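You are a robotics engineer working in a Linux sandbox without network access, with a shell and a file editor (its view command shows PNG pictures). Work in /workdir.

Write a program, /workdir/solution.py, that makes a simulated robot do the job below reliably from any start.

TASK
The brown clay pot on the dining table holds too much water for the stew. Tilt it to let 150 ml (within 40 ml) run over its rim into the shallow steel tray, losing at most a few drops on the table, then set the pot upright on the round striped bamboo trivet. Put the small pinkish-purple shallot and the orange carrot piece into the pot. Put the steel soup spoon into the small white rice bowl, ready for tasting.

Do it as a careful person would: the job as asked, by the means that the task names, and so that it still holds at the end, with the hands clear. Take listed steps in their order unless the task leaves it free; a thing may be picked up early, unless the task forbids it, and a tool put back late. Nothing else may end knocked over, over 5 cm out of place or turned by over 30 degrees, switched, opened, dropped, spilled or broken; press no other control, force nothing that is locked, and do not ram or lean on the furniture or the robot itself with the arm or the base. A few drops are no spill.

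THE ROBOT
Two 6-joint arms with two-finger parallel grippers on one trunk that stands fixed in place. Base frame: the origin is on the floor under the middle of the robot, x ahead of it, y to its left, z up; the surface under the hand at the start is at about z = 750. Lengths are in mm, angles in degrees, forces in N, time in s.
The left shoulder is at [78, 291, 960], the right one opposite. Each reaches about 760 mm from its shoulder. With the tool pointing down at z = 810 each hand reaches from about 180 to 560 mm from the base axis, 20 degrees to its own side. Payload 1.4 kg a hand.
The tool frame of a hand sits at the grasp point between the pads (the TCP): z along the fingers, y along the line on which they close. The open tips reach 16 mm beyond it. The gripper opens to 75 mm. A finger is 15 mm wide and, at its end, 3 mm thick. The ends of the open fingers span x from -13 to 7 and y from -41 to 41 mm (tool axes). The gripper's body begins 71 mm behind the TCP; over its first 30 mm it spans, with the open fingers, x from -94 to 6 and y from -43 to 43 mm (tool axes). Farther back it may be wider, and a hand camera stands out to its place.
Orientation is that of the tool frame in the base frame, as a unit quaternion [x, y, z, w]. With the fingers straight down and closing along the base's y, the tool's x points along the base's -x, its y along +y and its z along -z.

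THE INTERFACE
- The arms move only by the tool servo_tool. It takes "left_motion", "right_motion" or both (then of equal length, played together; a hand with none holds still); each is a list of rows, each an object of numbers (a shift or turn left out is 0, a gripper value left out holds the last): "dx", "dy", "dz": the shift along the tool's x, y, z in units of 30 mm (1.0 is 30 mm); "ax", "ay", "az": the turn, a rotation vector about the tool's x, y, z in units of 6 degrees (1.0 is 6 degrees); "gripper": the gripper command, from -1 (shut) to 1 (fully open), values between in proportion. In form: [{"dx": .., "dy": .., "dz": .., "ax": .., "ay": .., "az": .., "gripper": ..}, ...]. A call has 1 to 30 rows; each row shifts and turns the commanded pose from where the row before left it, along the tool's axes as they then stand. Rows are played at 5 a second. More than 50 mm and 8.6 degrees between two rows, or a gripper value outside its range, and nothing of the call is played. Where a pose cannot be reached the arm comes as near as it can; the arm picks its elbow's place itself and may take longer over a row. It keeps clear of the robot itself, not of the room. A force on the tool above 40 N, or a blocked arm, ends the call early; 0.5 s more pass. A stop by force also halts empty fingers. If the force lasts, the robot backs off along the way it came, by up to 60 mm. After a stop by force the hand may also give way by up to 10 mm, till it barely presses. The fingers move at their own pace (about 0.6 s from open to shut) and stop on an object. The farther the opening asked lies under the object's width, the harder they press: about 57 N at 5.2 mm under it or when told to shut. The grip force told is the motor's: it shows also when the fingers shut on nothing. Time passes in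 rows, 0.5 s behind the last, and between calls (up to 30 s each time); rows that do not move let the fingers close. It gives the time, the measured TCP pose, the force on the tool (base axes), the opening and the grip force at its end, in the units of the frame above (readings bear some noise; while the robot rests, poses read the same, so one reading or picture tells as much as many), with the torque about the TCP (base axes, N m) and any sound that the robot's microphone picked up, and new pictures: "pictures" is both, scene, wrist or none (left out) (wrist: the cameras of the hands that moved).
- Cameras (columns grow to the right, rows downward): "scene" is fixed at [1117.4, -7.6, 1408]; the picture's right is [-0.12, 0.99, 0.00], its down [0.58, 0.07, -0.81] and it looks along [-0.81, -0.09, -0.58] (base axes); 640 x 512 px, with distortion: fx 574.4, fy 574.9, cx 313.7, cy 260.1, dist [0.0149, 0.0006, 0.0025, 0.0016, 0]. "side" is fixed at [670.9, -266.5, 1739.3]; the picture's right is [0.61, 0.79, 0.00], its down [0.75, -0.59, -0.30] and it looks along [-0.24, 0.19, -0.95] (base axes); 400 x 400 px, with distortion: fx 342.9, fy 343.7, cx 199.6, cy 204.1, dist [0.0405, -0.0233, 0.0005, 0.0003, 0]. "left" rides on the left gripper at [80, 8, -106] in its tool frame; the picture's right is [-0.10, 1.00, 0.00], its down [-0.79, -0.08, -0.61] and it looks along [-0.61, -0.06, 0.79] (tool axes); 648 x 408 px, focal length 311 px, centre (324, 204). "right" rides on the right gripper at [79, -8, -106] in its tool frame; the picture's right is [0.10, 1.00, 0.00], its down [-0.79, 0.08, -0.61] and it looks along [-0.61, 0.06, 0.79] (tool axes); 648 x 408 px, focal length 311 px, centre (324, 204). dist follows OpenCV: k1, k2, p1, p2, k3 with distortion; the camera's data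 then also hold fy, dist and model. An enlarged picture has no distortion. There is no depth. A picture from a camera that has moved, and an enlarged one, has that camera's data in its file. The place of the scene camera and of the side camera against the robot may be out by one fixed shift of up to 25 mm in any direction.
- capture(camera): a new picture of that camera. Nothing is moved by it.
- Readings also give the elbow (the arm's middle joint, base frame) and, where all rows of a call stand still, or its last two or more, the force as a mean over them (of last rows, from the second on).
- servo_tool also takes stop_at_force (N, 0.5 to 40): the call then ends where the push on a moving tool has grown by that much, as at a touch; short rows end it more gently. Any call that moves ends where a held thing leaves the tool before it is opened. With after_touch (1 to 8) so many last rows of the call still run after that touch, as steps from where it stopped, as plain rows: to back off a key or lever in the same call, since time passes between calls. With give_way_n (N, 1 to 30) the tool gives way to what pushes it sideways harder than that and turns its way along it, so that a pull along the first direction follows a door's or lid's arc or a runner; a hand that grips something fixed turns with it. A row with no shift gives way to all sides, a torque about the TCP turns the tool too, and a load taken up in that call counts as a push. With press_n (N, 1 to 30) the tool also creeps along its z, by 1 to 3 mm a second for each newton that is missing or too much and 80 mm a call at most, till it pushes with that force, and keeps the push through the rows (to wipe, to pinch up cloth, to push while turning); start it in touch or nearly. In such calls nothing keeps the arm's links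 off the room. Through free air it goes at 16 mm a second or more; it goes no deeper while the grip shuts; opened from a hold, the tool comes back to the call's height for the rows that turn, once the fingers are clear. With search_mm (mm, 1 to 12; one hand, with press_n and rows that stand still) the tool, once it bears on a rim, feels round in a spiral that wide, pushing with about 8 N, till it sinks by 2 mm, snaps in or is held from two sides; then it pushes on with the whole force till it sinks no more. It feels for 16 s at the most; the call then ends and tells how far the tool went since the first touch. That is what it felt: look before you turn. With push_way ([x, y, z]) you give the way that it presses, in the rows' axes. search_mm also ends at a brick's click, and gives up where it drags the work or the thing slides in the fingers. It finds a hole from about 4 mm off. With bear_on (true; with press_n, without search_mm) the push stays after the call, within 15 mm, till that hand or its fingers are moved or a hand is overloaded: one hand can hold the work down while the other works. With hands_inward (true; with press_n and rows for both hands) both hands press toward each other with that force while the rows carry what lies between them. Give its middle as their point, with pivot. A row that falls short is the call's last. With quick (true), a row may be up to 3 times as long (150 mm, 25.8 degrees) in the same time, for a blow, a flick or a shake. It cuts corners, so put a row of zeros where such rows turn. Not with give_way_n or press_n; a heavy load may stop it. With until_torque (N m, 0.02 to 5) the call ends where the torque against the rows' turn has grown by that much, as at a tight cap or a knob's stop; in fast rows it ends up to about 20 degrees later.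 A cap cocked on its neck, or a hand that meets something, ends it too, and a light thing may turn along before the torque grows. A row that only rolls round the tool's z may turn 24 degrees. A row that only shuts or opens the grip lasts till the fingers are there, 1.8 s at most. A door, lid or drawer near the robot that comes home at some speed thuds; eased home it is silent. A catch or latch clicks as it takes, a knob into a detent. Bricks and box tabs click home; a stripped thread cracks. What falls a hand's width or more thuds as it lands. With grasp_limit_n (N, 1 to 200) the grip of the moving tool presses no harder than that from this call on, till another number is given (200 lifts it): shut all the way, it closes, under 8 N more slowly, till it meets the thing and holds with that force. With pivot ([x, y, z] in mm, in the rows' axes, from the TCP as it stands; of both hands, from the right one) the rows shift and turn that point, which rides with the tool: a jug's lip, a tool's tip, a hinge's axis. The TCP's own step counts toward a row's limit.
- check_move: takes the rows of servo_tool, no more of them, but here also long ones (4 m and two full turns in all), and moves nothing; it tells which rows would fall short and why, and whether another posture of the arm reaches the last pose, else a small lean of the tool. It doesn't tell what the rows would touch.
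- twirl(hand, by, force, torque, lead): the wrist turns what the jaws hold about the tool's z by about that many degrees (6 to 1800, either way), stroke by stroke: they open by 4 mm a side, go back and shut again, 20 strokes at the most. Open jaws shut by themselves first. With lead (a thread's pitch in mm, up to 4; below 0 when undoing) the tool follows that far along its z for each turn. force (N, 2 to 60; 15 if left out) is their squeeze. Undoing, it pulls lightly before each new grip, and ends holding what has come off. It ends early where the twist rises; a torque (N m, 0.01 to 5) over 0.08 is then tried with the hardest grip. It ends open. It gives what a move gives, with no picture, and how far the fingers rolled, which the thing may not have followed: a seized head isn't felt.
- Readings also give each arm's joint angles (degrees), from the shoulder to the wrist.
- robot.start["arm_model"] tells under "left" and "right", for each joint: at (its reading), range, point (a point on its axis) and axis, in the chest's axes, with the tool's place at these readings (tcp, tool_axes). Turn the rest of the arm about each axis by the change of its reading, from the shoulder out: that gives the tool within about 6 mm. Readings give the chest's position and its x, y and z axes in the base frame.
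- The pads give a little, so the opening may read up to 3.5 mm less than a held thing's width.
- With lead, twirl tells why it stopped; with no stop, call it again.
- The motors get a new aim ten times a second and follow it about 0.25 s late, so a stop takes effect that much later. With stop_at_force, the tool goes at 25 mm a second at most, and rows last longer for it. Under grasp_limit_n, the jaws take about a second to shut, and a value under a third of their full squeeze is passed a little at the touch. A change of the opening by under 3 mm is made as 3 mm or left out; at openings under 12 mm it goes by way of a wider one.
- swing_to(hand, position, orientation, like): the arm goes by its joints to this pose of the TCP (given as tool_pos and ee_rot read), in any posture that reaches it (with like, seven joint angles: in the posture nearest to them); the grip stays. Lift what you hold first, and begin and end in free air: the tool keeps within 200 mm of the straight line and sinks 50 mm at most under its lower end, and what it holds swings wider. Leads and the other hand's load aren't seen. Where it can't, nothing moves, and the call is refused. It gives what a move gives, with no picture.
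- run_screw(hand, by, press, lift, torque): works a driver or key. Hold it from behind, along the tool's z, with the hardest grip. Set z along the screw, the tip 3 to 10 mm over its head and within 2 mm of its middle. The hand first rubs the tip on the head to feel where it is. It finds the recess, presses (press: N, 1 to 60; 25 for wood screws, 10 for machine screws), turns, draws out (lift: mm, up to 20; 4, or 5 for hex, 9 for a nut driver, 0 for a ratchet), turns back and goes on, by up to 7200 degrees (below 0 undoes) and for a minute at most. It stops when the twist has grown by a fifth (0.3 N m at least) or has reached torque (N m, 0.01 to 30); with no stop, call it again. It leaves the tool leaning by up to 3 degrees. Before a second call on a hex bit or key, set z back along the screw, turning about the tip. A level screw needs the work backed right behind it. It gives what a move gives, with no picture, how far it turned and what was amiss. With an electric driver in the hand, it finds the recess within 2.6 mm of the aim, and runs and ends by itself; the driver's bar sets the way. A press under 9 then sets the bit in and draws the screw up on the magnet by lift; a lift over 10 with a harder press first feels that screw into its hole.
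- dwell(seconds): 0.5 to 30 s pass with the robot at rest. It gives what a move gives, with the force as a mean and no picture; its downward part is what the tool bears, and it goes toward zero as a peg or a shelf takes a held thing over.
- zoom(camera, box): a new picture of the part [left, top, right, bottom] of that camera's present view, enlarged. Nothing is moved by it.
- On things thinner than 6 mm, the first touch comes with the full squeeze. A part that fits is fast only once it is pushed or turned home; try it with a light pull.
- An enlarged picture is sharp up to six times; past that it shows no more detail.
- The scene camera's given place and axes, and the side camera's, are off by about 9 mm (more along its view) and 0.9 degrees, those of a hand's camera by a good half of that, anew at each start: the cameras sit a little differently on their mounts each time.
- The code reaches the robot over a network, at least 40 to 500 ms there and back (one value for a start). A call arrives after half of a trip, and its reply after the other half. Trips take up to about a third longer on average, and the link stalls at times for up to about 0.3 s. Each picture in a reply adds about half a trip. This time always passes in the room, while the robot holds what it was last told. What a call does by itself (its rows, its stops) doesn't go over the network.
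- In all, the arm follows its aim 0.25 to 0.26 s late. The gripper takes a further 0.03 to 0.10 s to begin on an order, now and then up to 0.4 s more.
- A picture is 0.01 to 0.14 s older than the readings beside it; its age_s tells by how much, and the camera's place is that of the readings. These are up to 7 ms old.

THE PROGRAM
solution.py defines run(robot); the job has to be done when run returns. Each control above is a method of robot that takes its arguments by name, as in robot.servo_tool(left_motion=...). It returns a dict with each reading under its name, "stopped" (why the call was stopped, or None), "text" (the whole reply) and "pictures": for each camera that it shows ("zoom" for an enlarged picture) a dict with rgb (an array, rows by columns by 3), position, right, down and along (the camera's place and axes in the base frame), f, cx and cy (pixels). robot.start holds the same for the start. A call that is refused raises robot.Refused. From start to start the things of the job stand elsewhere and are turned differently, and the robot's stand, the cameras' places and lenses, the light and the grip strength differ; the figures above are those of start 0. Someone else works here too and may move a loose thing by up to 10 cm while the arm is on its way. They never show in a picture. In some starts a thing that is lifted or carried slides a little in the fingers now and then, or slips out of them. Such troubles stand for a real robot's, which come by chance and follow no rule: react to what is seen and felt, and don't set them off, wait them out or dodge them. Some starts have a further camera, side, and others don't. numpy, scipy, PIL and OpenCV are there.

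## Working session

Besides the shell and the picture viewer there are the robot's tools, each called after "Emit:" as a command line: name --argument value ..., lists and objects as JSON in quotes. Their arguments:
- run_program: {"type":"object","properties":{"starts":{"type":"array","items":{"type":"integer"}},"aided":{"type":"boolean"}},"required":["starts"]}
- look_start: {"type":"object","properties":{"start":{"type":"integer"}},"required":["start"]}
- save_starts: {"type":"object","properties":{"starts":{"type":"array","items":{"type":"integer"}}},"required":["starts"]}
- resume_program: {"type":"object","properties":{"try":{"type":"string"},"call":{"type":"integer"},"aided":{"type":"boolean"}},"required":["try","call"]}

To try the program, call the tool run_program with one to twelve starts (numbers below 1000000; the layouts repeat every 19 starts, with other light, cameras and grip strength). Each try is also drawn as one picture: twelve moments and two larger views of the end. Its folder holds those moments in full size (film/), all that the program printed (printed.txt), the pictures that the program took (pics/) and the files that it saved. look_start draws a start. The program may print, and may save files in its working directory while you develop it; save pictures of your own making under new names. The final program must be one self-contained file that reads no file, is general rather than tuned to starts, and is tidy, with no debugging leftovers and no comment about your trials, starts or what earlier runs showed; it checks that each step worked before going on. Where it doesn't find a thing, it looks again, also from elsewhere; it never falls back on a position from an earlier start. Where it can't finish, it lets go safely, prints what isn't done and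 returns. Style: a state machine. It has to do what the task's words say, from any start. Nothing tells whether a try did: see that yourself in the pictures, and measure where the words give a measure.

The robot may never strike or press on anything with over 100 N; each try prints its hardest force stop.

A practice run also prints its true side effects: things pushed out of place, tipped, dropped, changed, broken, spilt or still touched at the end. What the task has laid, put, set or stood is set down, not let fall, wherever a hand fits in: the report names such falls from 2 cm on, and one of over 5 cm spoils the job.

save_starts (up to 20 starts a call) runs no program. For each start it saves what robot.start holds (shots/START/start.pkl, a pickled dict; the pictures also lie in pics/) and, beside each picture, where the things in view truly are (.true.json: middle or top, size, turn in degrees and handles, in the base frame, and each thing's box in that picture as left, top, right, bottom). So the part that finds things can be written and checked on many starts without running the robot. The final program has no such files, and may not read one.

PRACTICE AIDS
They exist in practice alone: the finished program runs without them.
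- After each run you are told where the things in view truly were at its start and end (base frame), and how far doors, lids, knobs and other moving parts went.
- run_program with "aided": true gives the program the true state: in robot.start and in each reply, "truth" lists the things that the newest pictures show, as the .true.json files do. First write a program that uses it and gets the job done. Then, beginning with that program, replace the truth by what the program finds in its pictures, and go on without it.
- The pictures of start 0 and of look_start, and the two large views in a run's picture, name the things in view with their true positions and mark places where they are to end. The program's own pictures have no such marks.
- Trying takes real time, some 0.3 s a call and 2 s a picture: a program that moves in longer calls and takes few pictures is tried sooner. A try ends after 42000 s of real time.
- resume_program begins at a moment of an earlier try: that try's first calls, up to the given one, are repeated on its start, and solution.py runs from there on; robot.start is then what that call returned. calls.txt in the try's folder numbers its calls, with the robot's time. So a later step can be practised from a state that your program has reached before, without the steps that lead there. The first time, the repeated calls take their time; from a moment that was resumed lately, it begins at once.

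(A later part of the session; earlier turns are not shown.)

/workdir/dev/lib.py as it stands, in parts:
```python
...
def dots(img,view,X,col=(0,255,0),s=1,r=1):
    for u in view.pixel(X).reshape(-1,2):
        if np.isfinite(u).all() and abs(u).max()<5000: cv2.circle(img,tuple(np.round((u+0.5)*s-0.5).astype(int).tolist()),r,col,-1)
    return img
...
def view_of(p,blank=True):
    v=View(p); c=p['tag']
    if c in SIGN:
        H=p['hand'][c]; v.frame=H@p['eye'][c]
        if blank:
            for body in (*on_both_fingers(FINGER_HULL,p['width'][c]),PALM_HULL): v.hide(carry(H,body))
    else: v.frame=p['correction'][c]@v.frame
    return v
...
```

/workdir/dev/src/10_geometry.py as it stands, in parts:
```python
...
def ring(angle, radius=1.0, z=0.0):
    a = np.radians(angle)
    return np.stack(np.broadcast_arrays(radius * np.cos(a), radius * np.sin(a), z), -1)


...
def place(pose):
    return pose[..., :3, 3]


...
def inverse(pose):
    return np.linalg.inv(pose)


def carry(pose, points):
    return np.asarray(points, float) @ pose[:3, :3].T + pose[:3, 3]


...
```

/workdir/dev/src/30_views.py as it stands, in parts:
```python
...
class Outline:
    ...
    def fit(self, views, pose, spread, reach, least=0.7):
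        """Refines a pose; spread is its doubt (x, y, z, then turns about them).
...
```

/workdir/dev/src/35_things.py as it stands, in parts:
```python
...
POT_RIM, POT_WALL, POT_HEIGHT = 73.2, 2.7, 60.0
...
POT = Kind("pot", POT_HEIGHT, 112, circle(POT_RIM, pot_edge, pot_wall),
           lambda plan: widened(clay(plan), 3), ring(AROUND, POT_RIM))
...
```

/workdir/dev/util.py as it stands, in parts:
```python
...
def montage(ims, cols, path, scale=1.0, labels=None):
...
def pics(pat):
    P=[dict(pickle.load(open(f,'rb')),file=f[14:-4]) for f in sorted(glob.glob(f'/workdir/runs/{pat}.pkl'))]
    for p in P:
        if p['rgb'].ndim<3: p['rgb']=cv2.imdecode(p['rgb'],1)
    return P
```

```bash
cd /workdir/dev; for s in 19 38 57 76 95 114 133 152 171 190 209 228; do echo "== $(grep -E 'variant' ../runs/009_start$s/log.txt | cut -d' ' -f4-)  $(grep -E ' (water|tilts|direction|expected|poured) ' ../runs/009_start$s/log.txt | cut -d' ' -f3- | tr '\n' ';')"; grep -E ' dz ' ../runs/009_start$s/log.txt | cut -d' ' -f4 | tr '\n' ' '; echo; grep -E ' room ' ../runs/009_start$s/log.txt | awk '{printf "%s:%s/%s ", substr($4,1,2),$(NF-1),$NF}'; echo;  done; grep -v '   \. ' ../runs/009_start228/log.txt | sed -n '/tilts/,$p' | cut -c1-150
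```

```text
== 19 1 2 0.20  water [503.12 483.11];direction 290.00 -5.48 -0.06;tilts 18.58 27.39;expected 154.93;poured [141.90 114.63];
-5.54 6.06 -4.21 -1.19 1.40 1.50 
sc:0.03/1.00 sc:0.98/0.88 sc:0.93/0.69 sc:12.39/0.62 sc:15.92/0.53 sc:26.45/0.49 si:26.36/0.24 sc:0.83/0.62 
== 38 -1 2 0.20  water [482.31 479.25];direction 210.00 -85.38 -0.17;tilts 19.52 28.53;expected 153.61;poured [164.68 138.83];
-5.12 3.88 -0.40 0.72 0.19 -1.62 
sc:0.18/0.90 sc:0.30/0.89 sc:2.13/0.72 sc:12.75/0.59 sc:17.25/0.49 si:16.26/0.29 sc:28.02/0.50 si:31.94/0.39 sc:1.66/0.75 
== 57 -1 -4 0.20  water [484.19 480.95];direction 210.00 -85.58 -0.16;tilts 19.43 28.42;expected 147.83;poured [139.24 117.74];
-4.97 3.02 -0.75 -0.17 1.53 0.55 
sc:0.22/1.00 sc:1.16/0.89 sc:2.86/0.63 sc:13.15/0.65 sc:17.35/0.73 sc:27.71/0.57 sc:1.45/0.63 
== 76 -1 2 0.06  water [485.10 484.12];direction 210.00 -85.91 -0.17;tilts 19.39 28.37;expected 138.59;poured [137.39 116.16];
-4.39 1.58 0.83 -1.19 0.57 0.40 
sc:0.15/1.00 sc:0.20/0.91 sc:1.69/0.54 sc:13.42/0.48 si:15.07/0.40 sc:16.83/0.47 si:21.58/0.33 sc:27.13/0.66 sc:1.73/0.59 
== 95 -1 2 0.50  water [505.02 479.97];direction 210.00 -85.48 -0.16;tilts 18.49 27.29;expected 149.50;poured [130.57];
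-4.41 5.51 -0.80 0.14 0.85 0.68 
sc:0.03/1.00 sc:0.71/0.88 sc:0.97/0.41 si:2.12/0.39 sc:12.96/0.47 si:12.64/0.42 sc:16.80/0.42 si:16.94/0.38 sc:27.47/0.42 si:27.78/0.32 sc:1.55/0.39 si:2.17/0.40 
== 114 -1 2 1.50  water [488.15 483.97];direction 210.00 -85.19 -0.17;tilts 19.26 28.20;
-1.42 2.18 -0.67 -4.42 
sc:0.19/1.00 sc:0.59/0.85 sc:3.24/0.41 si:2.37/0.51 sc:13.55/0.58 sc:17.27/0.62 sc:27.42/0.50 si:26.38/0.42 
== 133 1 2 0.50  water [488.65 481.94];direction 290.00 -5.92 -0.06;tilts 19.23 28.18;expected 138.98;poured [136.22 100.71];
-5.75 3.34 -1.78 -1.33 1.96 -1.65 
sc:0.20/1.00 sc:0.60/0.87 sc:0.83/0.67 sc:13.26/0.62 sc:16.97/0.61 sc:26.99/0.48 si:29.72/0.27 sc:1.36/0.68 
== 152 1 2 1.50  water [487.16 482.20];direction 290.00 -5.22 -0.05;tilts 19.30 28.26;expected 145.70;poured [140.28 140.13];
-6.34 5.58 -3.61 2.01 0.57 1.06 
sc:0.25/0.93 sc:0.56/0.67 sc:3.25/0.43 si:1.40/0.74 sc:12.46/0.35 si:11.95/0.71 sc:16.50/0.30 si:16.71/0.62 sc:27.03/0.38 si:27.37/0.30 sc:1.03/0.31 si:0.88/0.71 
== 171 1 -4 0.06  water [482.73 494.03];direction 290.00 -5.69 -0.05;tilts 19.50 28.51;expected 127.89;poured [115.43];
-4.24 8.75 -2.49 1.70 2.14 -2.48 
sc:1.52/0.97 sc:0.96/0.76 sc:1.67/0.40 si:0.83/0.72 sc:14.49/0.34 si:12.22/0.51 sc:18.66/0.28 si:12.68/0.42 sc:28.32/0.27 si:18.50/0.12 sc:2.13/0.37 si:10.81/0.70 
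== 190 -1 -4 1.50  water [484.99 486.23];direction 210.00 -85.18 -0.17;tilts 19.40 28.38;expected 148.91;poured [152.70 126.37];
-3.24 2.89 0.83 -1.38 1.49 0.15 
sc:0.15/0.88 sc:0.24/0.87 sc:1.94/0.80 sc:13.00/0.65 sc:17.05/0.62 sc:27.66/0.53 sc:1.91/0.78 
== 209 1 -4 0.50  water [485.81 484.37];direction 290.00 -5.22 -0.06;tilts 19.36 28.33;expected 155.97;poured [137.05 117.61];
-2.85 1.88 -1.24 -0.44 2.81 -1.59 
sc:0.14/1.00 sc:0.64/0.89 sc:1.18/0.88 sc:12.57/0.81 sc:16.29/0.78 sc:29.62/0.76 sc:0.29/0.71 
== 228 0 2 0.50  water [514.62 484.16];tilts 18.06 26.79;expected 144.68;poured [135.16 98.94];
-3.56 -1.23 2.82 -1.99 2.21 -1.82 
sc:0.11/1.00 sc:0.70/0.86 sc:0.46/0.81 sc:11.64/0.73 sc:16.05/0.68 sc:25.91/0.51 sc:1.46/0.80 
34.1 #34 tilts 18.06 26.79
37.3 #35 moved right 10 short [-0.1  0.  -1.3  1.5 -0.5 -0.2] miss [-0.6 -0.5  5.5] q [44. 61. 46. 50. 85.  6.]
37.3 #35 width 2.60
37.3 #36       truth [[clay pot [491.00 41.00 800.00] 40.00 11]]
37.3 #36 hold [ -5.4 -70.5 -10.6] [-0.2  0.1  0. ] 0.57
37.3 #37       truth [[clay pot [491.00 41.00 800.00] 40.00 11]]
37.3 #37 room scene [-11.8  -6.4 -10. ] 11.64 0.73
37.3 #37 align right [-1.1 -0.7 10. ] 5.80
37.3 #37 watch [496.3  35.5 826.6] 11.56 [494.61 504.27]
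37.3 #37 dz 2.82
40.2 #38 moved right 8 short [-0.1  0.1 -0.6  0.2 -0.2  0. ] miss [1.9 0.9 2.7] q [42. 59. 48. 48. 81.  6.]
40.2 #38 width 2.60
40.2 #39       truth [[clay pot [490.00 40.00 801.00] 39.00 16]]
40.2 #39 hold [ -4.4 -69.6 -12.4] [0.3 0.5 0. ] 0.56
40.2 #40       truth [[clay pot [491.00 40.00 801.00] 39.00 16]]
40.2 #40 room scene [1.2 7.5 3.6] 16.05 0.68
40.2 #40 align right [ 1.1  0.8 -3.6] 7.30
40.2 #40 watch [495.5  32.7 831.8] 16.09 [478.39 510.96]
40.2 #40 dz -1.99
46.2 #41 moved right 24 short [ 0.   0.3 -0.1 -0.5 -0.2  0.1] miss [ 0.8  1.9 -1.6] q [37. 59. 45. 52. 69.  4.]
46.2 #41 width 2.60
46.2 #42       truth [[clay pot [498.00 31.00 815.00] 39.00 26]]
46.2 #43       truth [[clay pot [498.00 31.00 815.00] 39.00 26]]
46.2 #43 hold [ -5.6 -70.3 -10.6] [-0.4 -0.6 -0. ] 0.51
46.2 #44       truth [[clay pot [498.00 31.00 815.00] 39.00 26]]
46.2 #44 room scene [-0.1  5.3  8.5] 25.91 0.51
46.2 #44 align right [ 0.4  0.1 -8.5] 1.50
46.2 #44 watch [508.   22.5 839.8] 26.02 [378.67 427.31]
46.2 #44 dz 2.21
48.7 #46       truth [[clay pot [498.00 31.00 815.00] 39.00 26]]
48.7 #46 expected 144.68
51.4 #47 moved right 9 short [ 0.2 -0.3  0.3 -0.   0.3 -0. ] miss [-1.3  0.7  1.3] q [40. 60. 46. 50. 76.  5.]
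51.4 #47 width 2.60
56.8 #49 moved right 15 short [ 0.1  0.6 -0.2  0.   0.5 -0.4] miss [ 0.4 -1.3 -4.5] q [49. 63. 42. 53. 97.  6.]
56.8 #49 width 2.60
58.5 #51       truth [[clay pot [488.00 44.00 809.00] 39.00 1]]
58.5 #51 hold [ -3.1 -70.1  -5.3] [ 0.3 -0.8  0. ] 0.54
58.5 #52       truth [[clay pot [488.00 44.00 809.00] 39.00 1]]
58.5 #52 room scene [-1.1  0.3 -0.7] 1.46 0.80
58.5 #52 align right [ 0.1 -0.1  0.7] 0.10
58.5 #52 watch [487.2  46.1 840.8] 1.49 [379.46 415.68]
58.5 #52 dz -1.82
58.5 #52 poured [135.16 98.94]
58.5 #53       truth [[clay pot [488.00 44.00 809.00] 39.00 1]]
58.5 #54       truth [[clay pot [488.00 44.00 809.00] 39.00 1]]
```

```bash
cd /workdir/dev; python3 - <<'E'
from lib import *
V={19:(1,2,.2),38:(-1,2,.2),57:(-1,-4,.2),76:(-1,2,.06),95:(-1,2,.5),114:(-1,2,1.5),133:(1,2,.5),152:(1,2,1.5),171:(1,-4,.06),190:(-1,-4,1.5),209:(1,-4,.5)}
ims=[];L=[]
for s,v in V.items():
    P=pics(f'009_start{s}/p*zscene'); ims.append(P[-1]['rgb']); L.append(f'{s} {v}')
montage(ims[:6],3,'../view/a.png',labels=L[:6]); montage(ims[6:],3,'../view/b.png',labels=L[6:])
E
```

```text
(no output)
```

View /workdir/view/a.png

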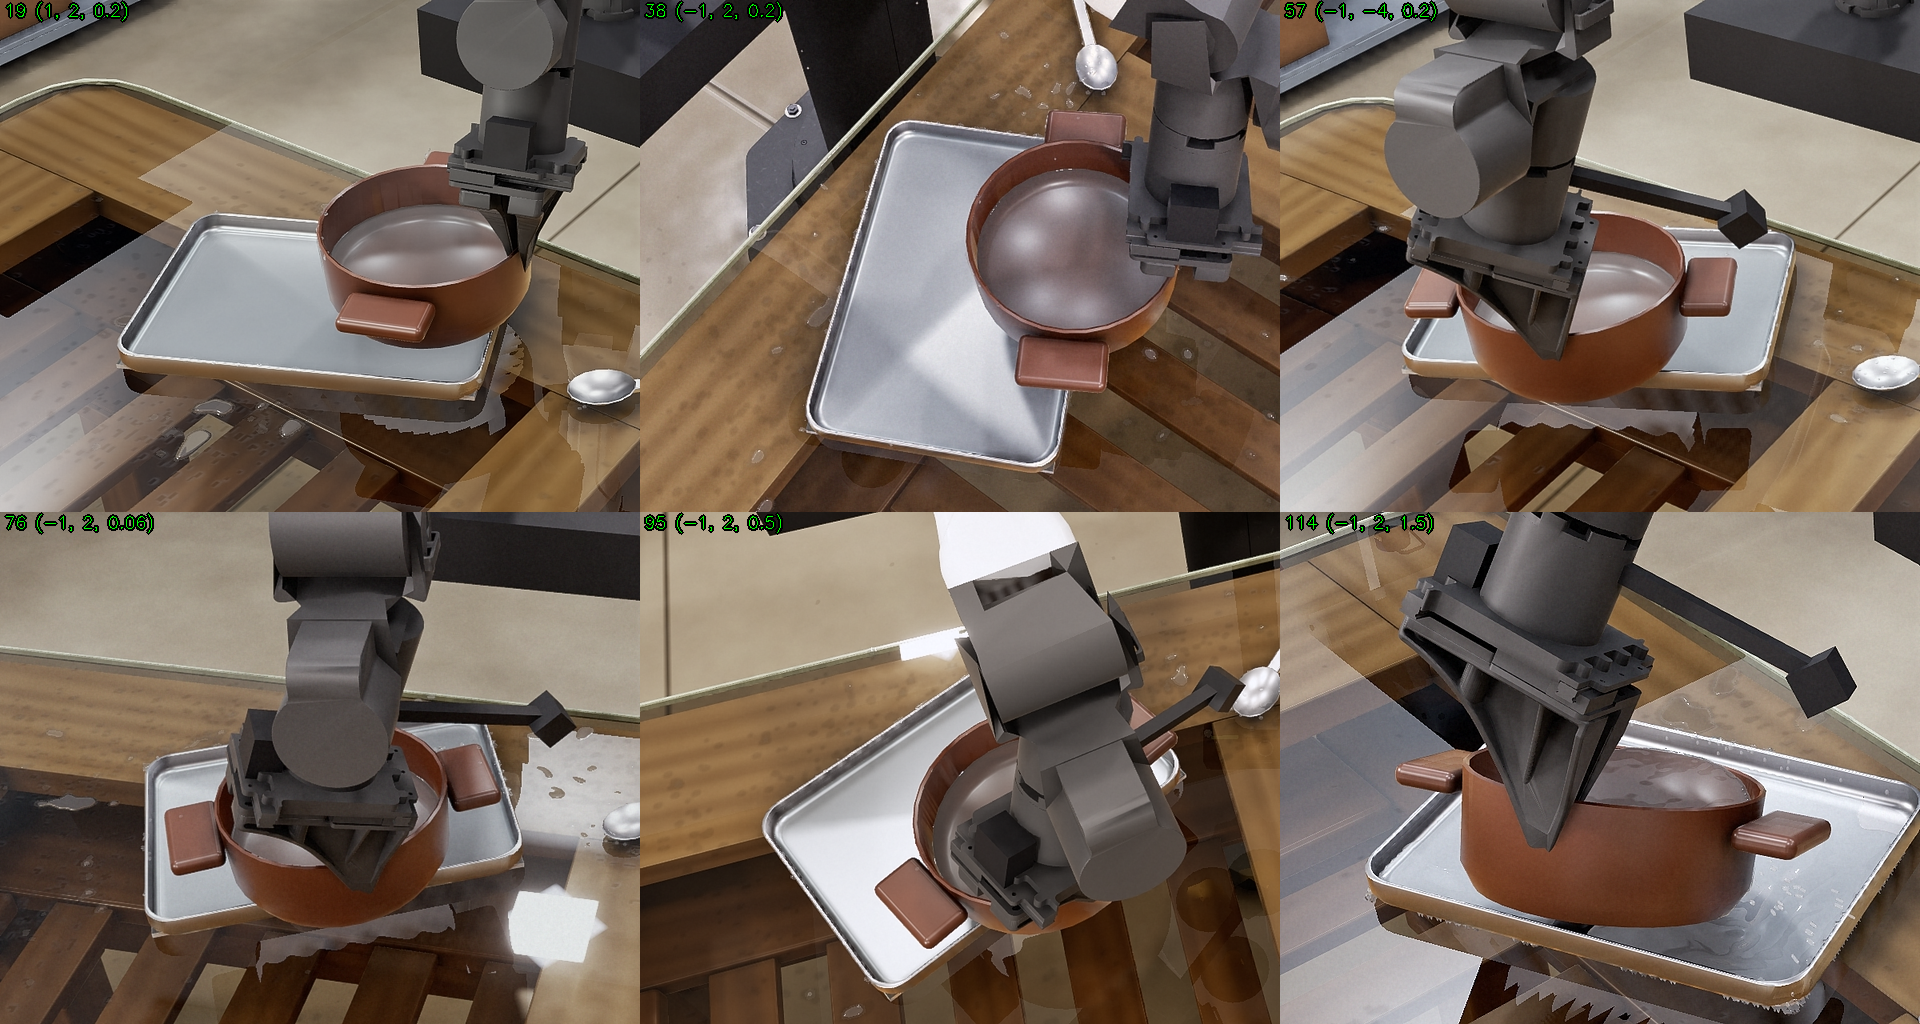

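View /workdir/view/b.png

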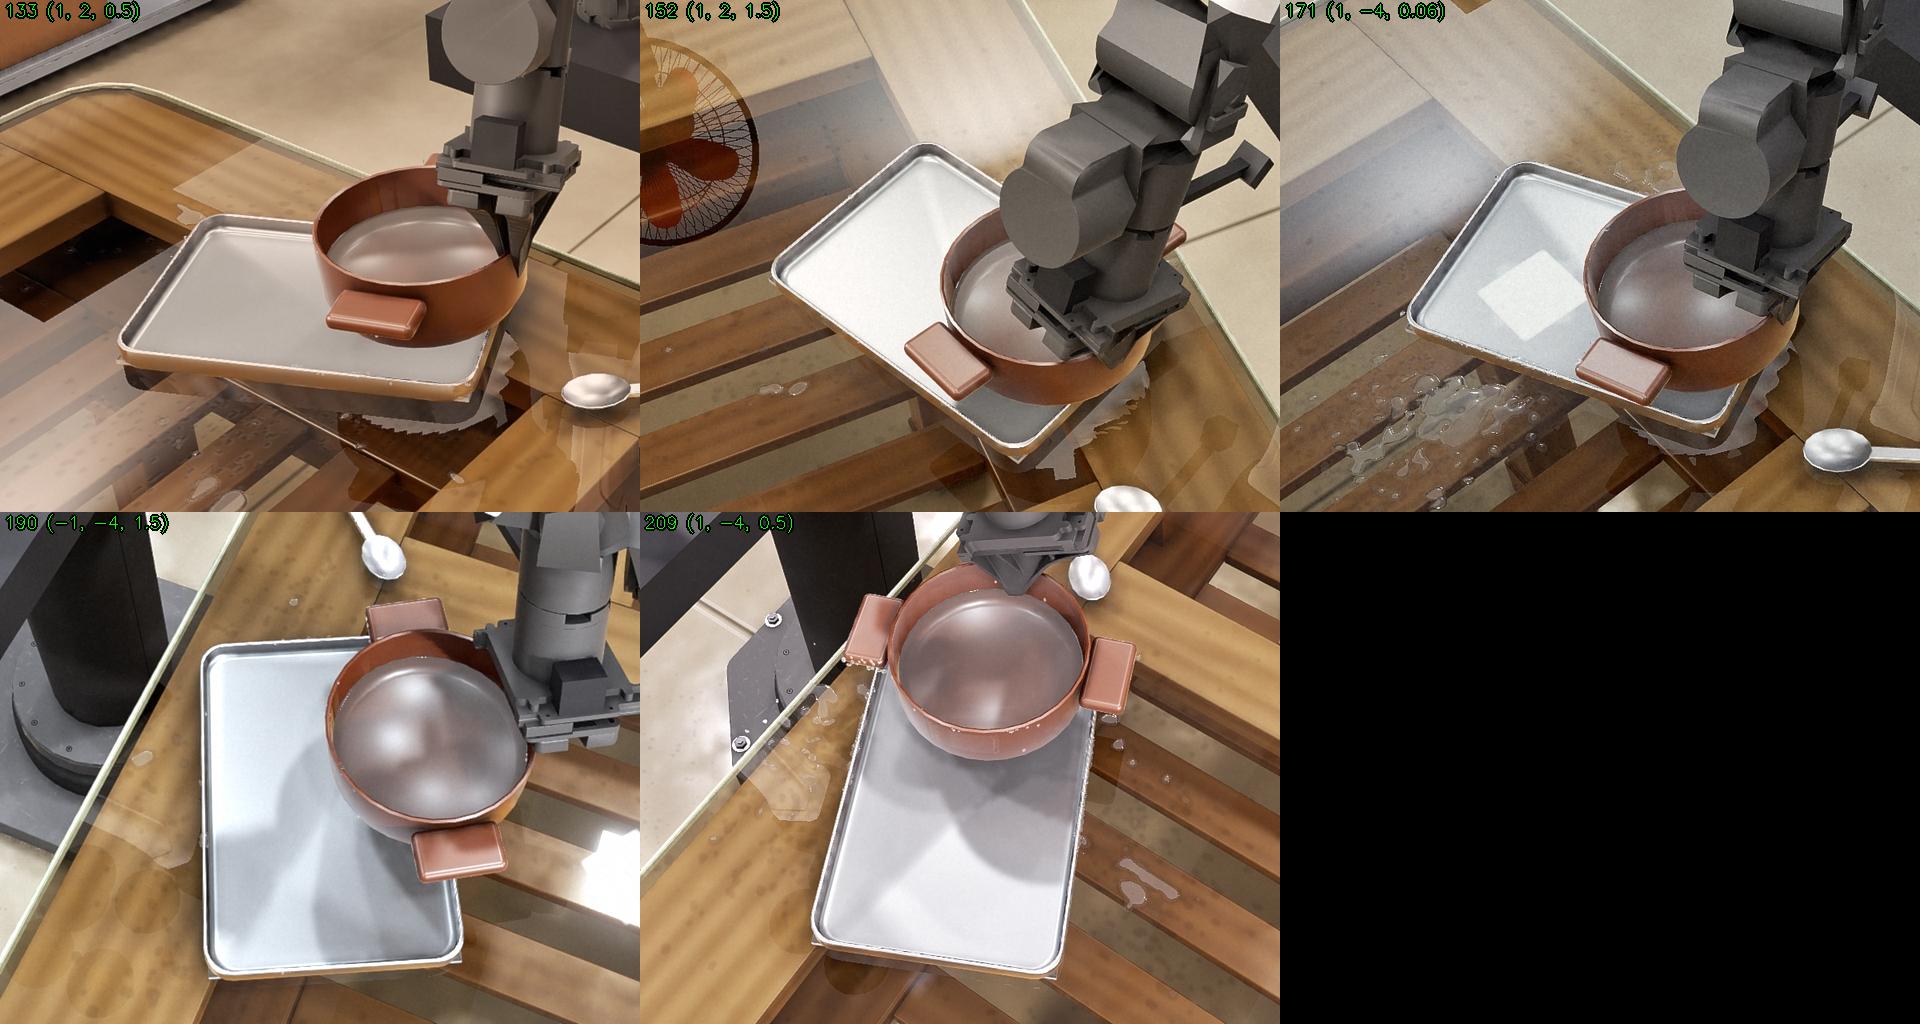

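```bash
cd /workdir/dev; python3 - <<'E'
from lib import *
V={19:(1,2,.2),38:(-1,2,.2),57:(-1,-4,.2),95:(-1,2,.5),133:(1,2,.5),152:(1,2,1.5),171:(1,-4,.06),190:(-1,-4,1.5)}
ims=[];L=[]
for s,v in V.items():
    P=pics(f'009_start{s}/p*zside'); ims.append(cv2.resize(P[-1]['rgb'],(490,490),interpolation=cv2.INTER_CUBIC)); L.append(f'{s} {v}')
print(P[-1]['rgb'].shape)
montage(ims,4,'../view/a.png',labels=L)
E
```

```text
(400, 400, 3)
```

View /workdir/view/a.png

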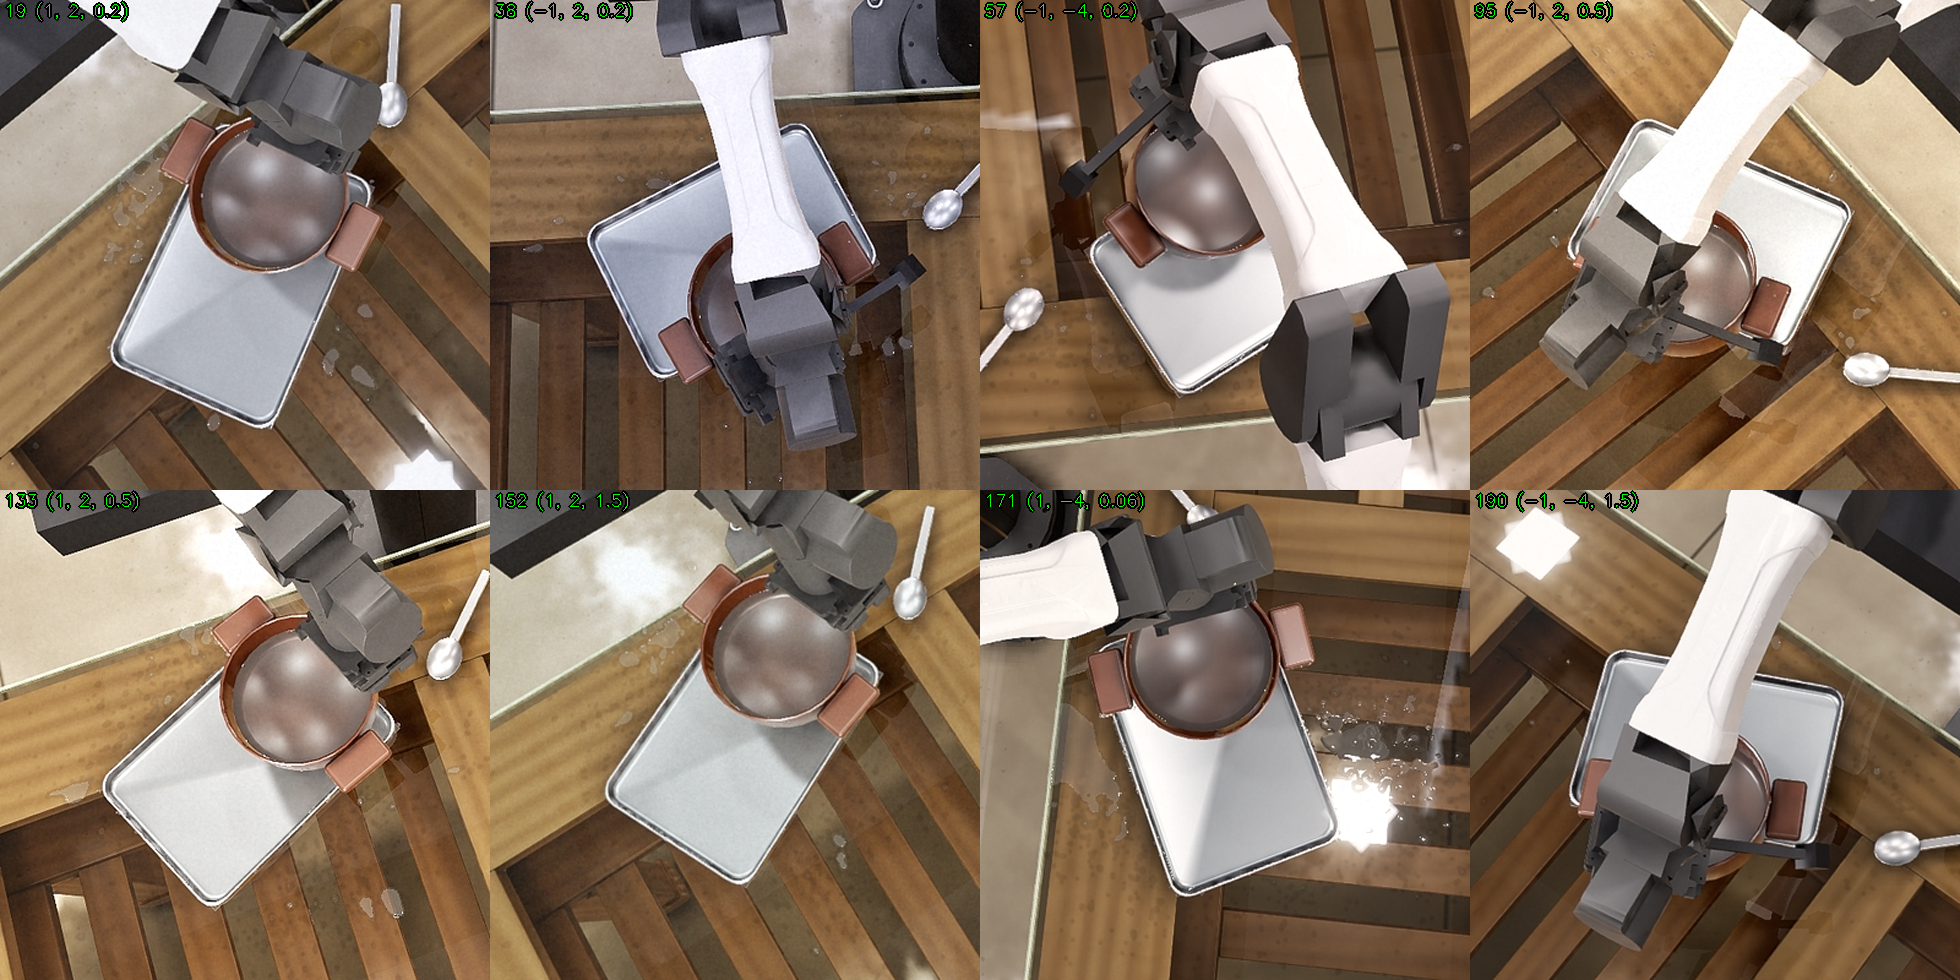

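```bash
cd /workdir/dev; cat > t24.py <<'E'
from lib import *
import re
for s in (19,38,57,76,95,114,133,152,171,190,209,228):
    L=open(f'../runs/009_start{s}/log.txt').read().split('\n'); out=[]
    for i,l in enumerate(L):
        if 'truth' in l and 'clay' in l: t=int(re.findall(r'(-?\d+)\]\]',l)[-1])
        if ' hold ' in l: hs=l.split()[-1]; al=''; rs=[]
        if ' room ' in l and out is not None and 'hs' in dir(): rs.append(l.split()[-1])
        if ' align ' in l: al=re.findall(r'\[(.*?)\]',l)[0].split()[:2]
        if ' watch ' in l:
            est=float(re.findall(r'\] (\S+) \[',l)[0]); out.append(f'{t}:{est-t:+.1f}(h{hs} {",".join(al)})')
    print(s,' '.join(out))
E
python3 t24.py; grep -h -E 'at rim|look pot|align' ../runs/009_start*/log.txt | grep -E -A2 'look pot' | grep -v '^--' | cut -d' ' -f3- | paste - - - | cut -c1-170
```

```text
19 1:-0.1(h0.51 0.2,-0.2) 0:+0.8(h0.56 -0.3,1.4) 12:+0.6(h0.38 1.3,-0.) 16:+0.1(h0.33 0.5,-0.2) 26:+1.1(h0.38 ) 1:-0.4(h0.44 -0.9,0.2)
38 0:+0.2(h0.67 -0.7,1.1) 2:+0.1(h0.73 -0.1,0.3) 13:-0.2(h0.62 -0.1,-0.1) 18:-0.7(h0.61 ) 28:+0.2(h0.52 ) 2:-0.4(h0.70 1.1,-0.5)
57 1:+0.2(h0.62 -0.5,0.4) 2:+0.7(h0.61 1.8,0.5) 13:+0.0(h0.46 0.2,0.5) 17:+0.4(h0.46 -0.2,0.3) 27:+0.8(h0.46 0.1,-0.7) 1:+0.4(h0.62 0.3,0.1)
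76 0:+0.2(h0.64 -0.3,0.3) 1:+0.5(h0.65 1.7,0.8) 13:+0.9(h0.58 ) 16:+1.4(h0.55 ) 27:+0.2(h0.50 -0.2,-0.6) 1:+0.7(h0.64 0.2,0.2)
95 1:-0.3(h0.54 -0.4,0.1) 2:-0.7(h0.54 ) 13:-0.7(h0.52 ) 17:-0.8(h0.49 ) 27:-0.2(h0.45 ) 2:-1.0(h0.54 )
114 1:-0.4(h0.42 -0.8,-0.) 3:-0.8(h0.40 1.7,1.1) 13:+0.4(h0.29 0.1,0.7) 17:+0.4(h0.25 0.3,-0.9)
133 1:-0.4(h0.50 0.1,0.8) 0:+0.7(h0.54 0.6,1.1) 13:+0.3(h0.48 0.5,0.1) 16:+1.1(h0.44 0.1,-0.2) 27:+0.1(h0.46 ) 1:+0.3(h0.54 -0.1,0.3)
152 1:-0.5(h0.49 -0.6,1.) 2:-0.6(h0.50 -1.,-1.) 12:+0.8(h0.42 1.2,-1.9) 16:+0.8(h0.42 0.1,-0.1) 27:+0.5(h0.37 ) 2:-1.2(h0.49 -0.4,-0.)
171 1:-0.1(h0.62 0.,-0.) 2:-1.2(h0.67 -0.2,0.3) 14:-1.2(h0.58 1.9,-1.1) 18:-0.8(h0.55 ) 28:-1.2(h0.51 ) 3:-2.1(h0.67 -9.5,-5.4)
190 0:+0.2(h0.63 -1.,0.6) 1:+0.7(h0.63 0.6,1.3) 13:+0.2(h0.60 -0.1,-1.1) 17:+0.1(h0.52 0.4,-0.7) 28:-0.2(h0.48 -0.1,-0.5) 2:-0.2(h0.63 0.3,0.8)
209 0:+0.6(h0.60 -0.7,-0.1) 2:-0.9(h0.63 0.6,0.6) 13:-0.2(h0.52 1.3,-0.2) 17:-0.4(h0.50 0.,-0.7) 27:+1.2(h0.48 -2.1,2.1) 1:-0.8(h0.63 0.8,-0.3)
228 1:-0.3(h0.54 -0.4,0.2) 0:+0.5(h0.31 0.3,-0.3) 11:+0.6(h0.57 -1.1,-0.7) 16:+0.1(h0.56 1.1,0.8) 26:+0.0(h0.51 0.4,0.1) 1:+0.5(h0.54 0.1,-0.1)
look pot [541.1  -2.1 819.1] 0.99 0.39	align right [-4.1 -1.3  9.1] 2.00	look pot [538.6 -13.4 810.8] 0.92 0.52
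align right [-0.3  0.4  0.8] 0.60	at rim [ 2.3  4.  -3.4] 0.57	look pot [541.4  -1.6 819.5] 0.86 0.51
align right [-4.2 -1.   9.5] 2.10	at rim [ 4.1  2.  -2. ] 0.60	look pot [541.   -0.7 821.3] 0.90 0.42
align right [-5.  -0.5 11.3] 3.70	at rim [ 4.   0.6 -0.9] 0.56	look pot [540.4   0.6 823. ] 0.90 0.47
align right [-3.8 -1.5 13. ] 1.90	look pot [539.7 -14.9 811.2] 0.95 0.70	align right [-0.1 -0.1  1.2] 0.40
at rim [-2.3  1.9  0.9] 0.75	look pot [540.6  -2.7 820. ] 0.84 0.47	align right [-4.  -1.1 10. ] 1.90
look pot [538.3 -13.  811.1] 0.87 0.67	align right [-0.9  1.2  1.1] 6.90	at rim [ 2.6  1.9 -1.8] 0.67
look pot [540.6  -2.3 819.3] 0.97 0.49	align right [-3.5 -1.3  9.3] 1.50	at rim [0.1 1.3 1.2] 0.69
look pot [540.6   0.1 821.2] 0.94 0.49	align right [-3.9 -1.3 11.2] 1.90	at rim [ 2.6  1.9 -1.5] 0.74
look pot [541.1  -2.6 819.9] 0.94 0.48	align right [-3.8 -1.   9.9] 1.70	look pot [538.  -13.4 811.3] 0.92 0.64
align right [0.1 1.  1.3] 4.00	at rim [ 3.   3.4 -2.6] 0.61	look pot [540.7  -2.1 820.6] 1.00 0.54
align right [-3.5 -1.3 10.6] 1.60	at rim [0.5 1.7 0.9] 0.75	look pot [540.7  -3.3 821.7] 0.99 0.47
align right [-3.9 -1.  11.7] 1.80	look pot [537.7 -12.6 810.6] 0.94 0.65	align right [-0.4 -0.   0.6] 0.60
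at rim [0.1 0.9 1.2] 0.69	look pot [540.4  -0.7 822.9] 0.98 0.47	align right [-3.9 -1.2 12.9] 1.90
look pot [537.5 -11.9 810.2] 0.91 0.67	align right [-0.2 -0.   0.2] 0.20	at rim [0.5 0.2 0.5] 0.68
look pot [540.4  -1.1 821.4] 0.94 0.48	align right [-3.8 -0.4 11.4] 2.00	at rim [ 3.2  2.2 -1.8] 0.65
```

```bash
cd /workdir/dev; cat > t25.py <<'E'
from lib import *
ims=[];L=[]
for pat in ('009_start228/p039*','009_start228/p051*','009_start114/p04*right','009_start38/p02*right'):
    p=pics(pat)[-1]; v=view_of(p); H=p['hand']['right']
    pot0=H@p['hold'] if p['held'] else p['things']['pot']
    pot,s=POT.outline.fit([v],pot0,[6,6,6,4,4,4],14)
    im=cv2.resize(p['rgb'],None,fx=1.5,fy=1.5,interpolation=cv2.INTER_CUBIC)
    for r,c in ((POT_RIM-POT_WALL/2,(0,255,0)),(POT_RIM+POT_WALL/2,(0,255,255))): dots(im,v,carry(pot,ring(np.arange(0,360,3.),r)),c,1.5,1)
    ims.append(im); L.append(f"{p['file']} {s:.2f} {place(inverse(H)@pot)}")
montage(ims,2,'../view/a.png',labels=L)
E
python3 t25.py
```

```text
(no output)
```

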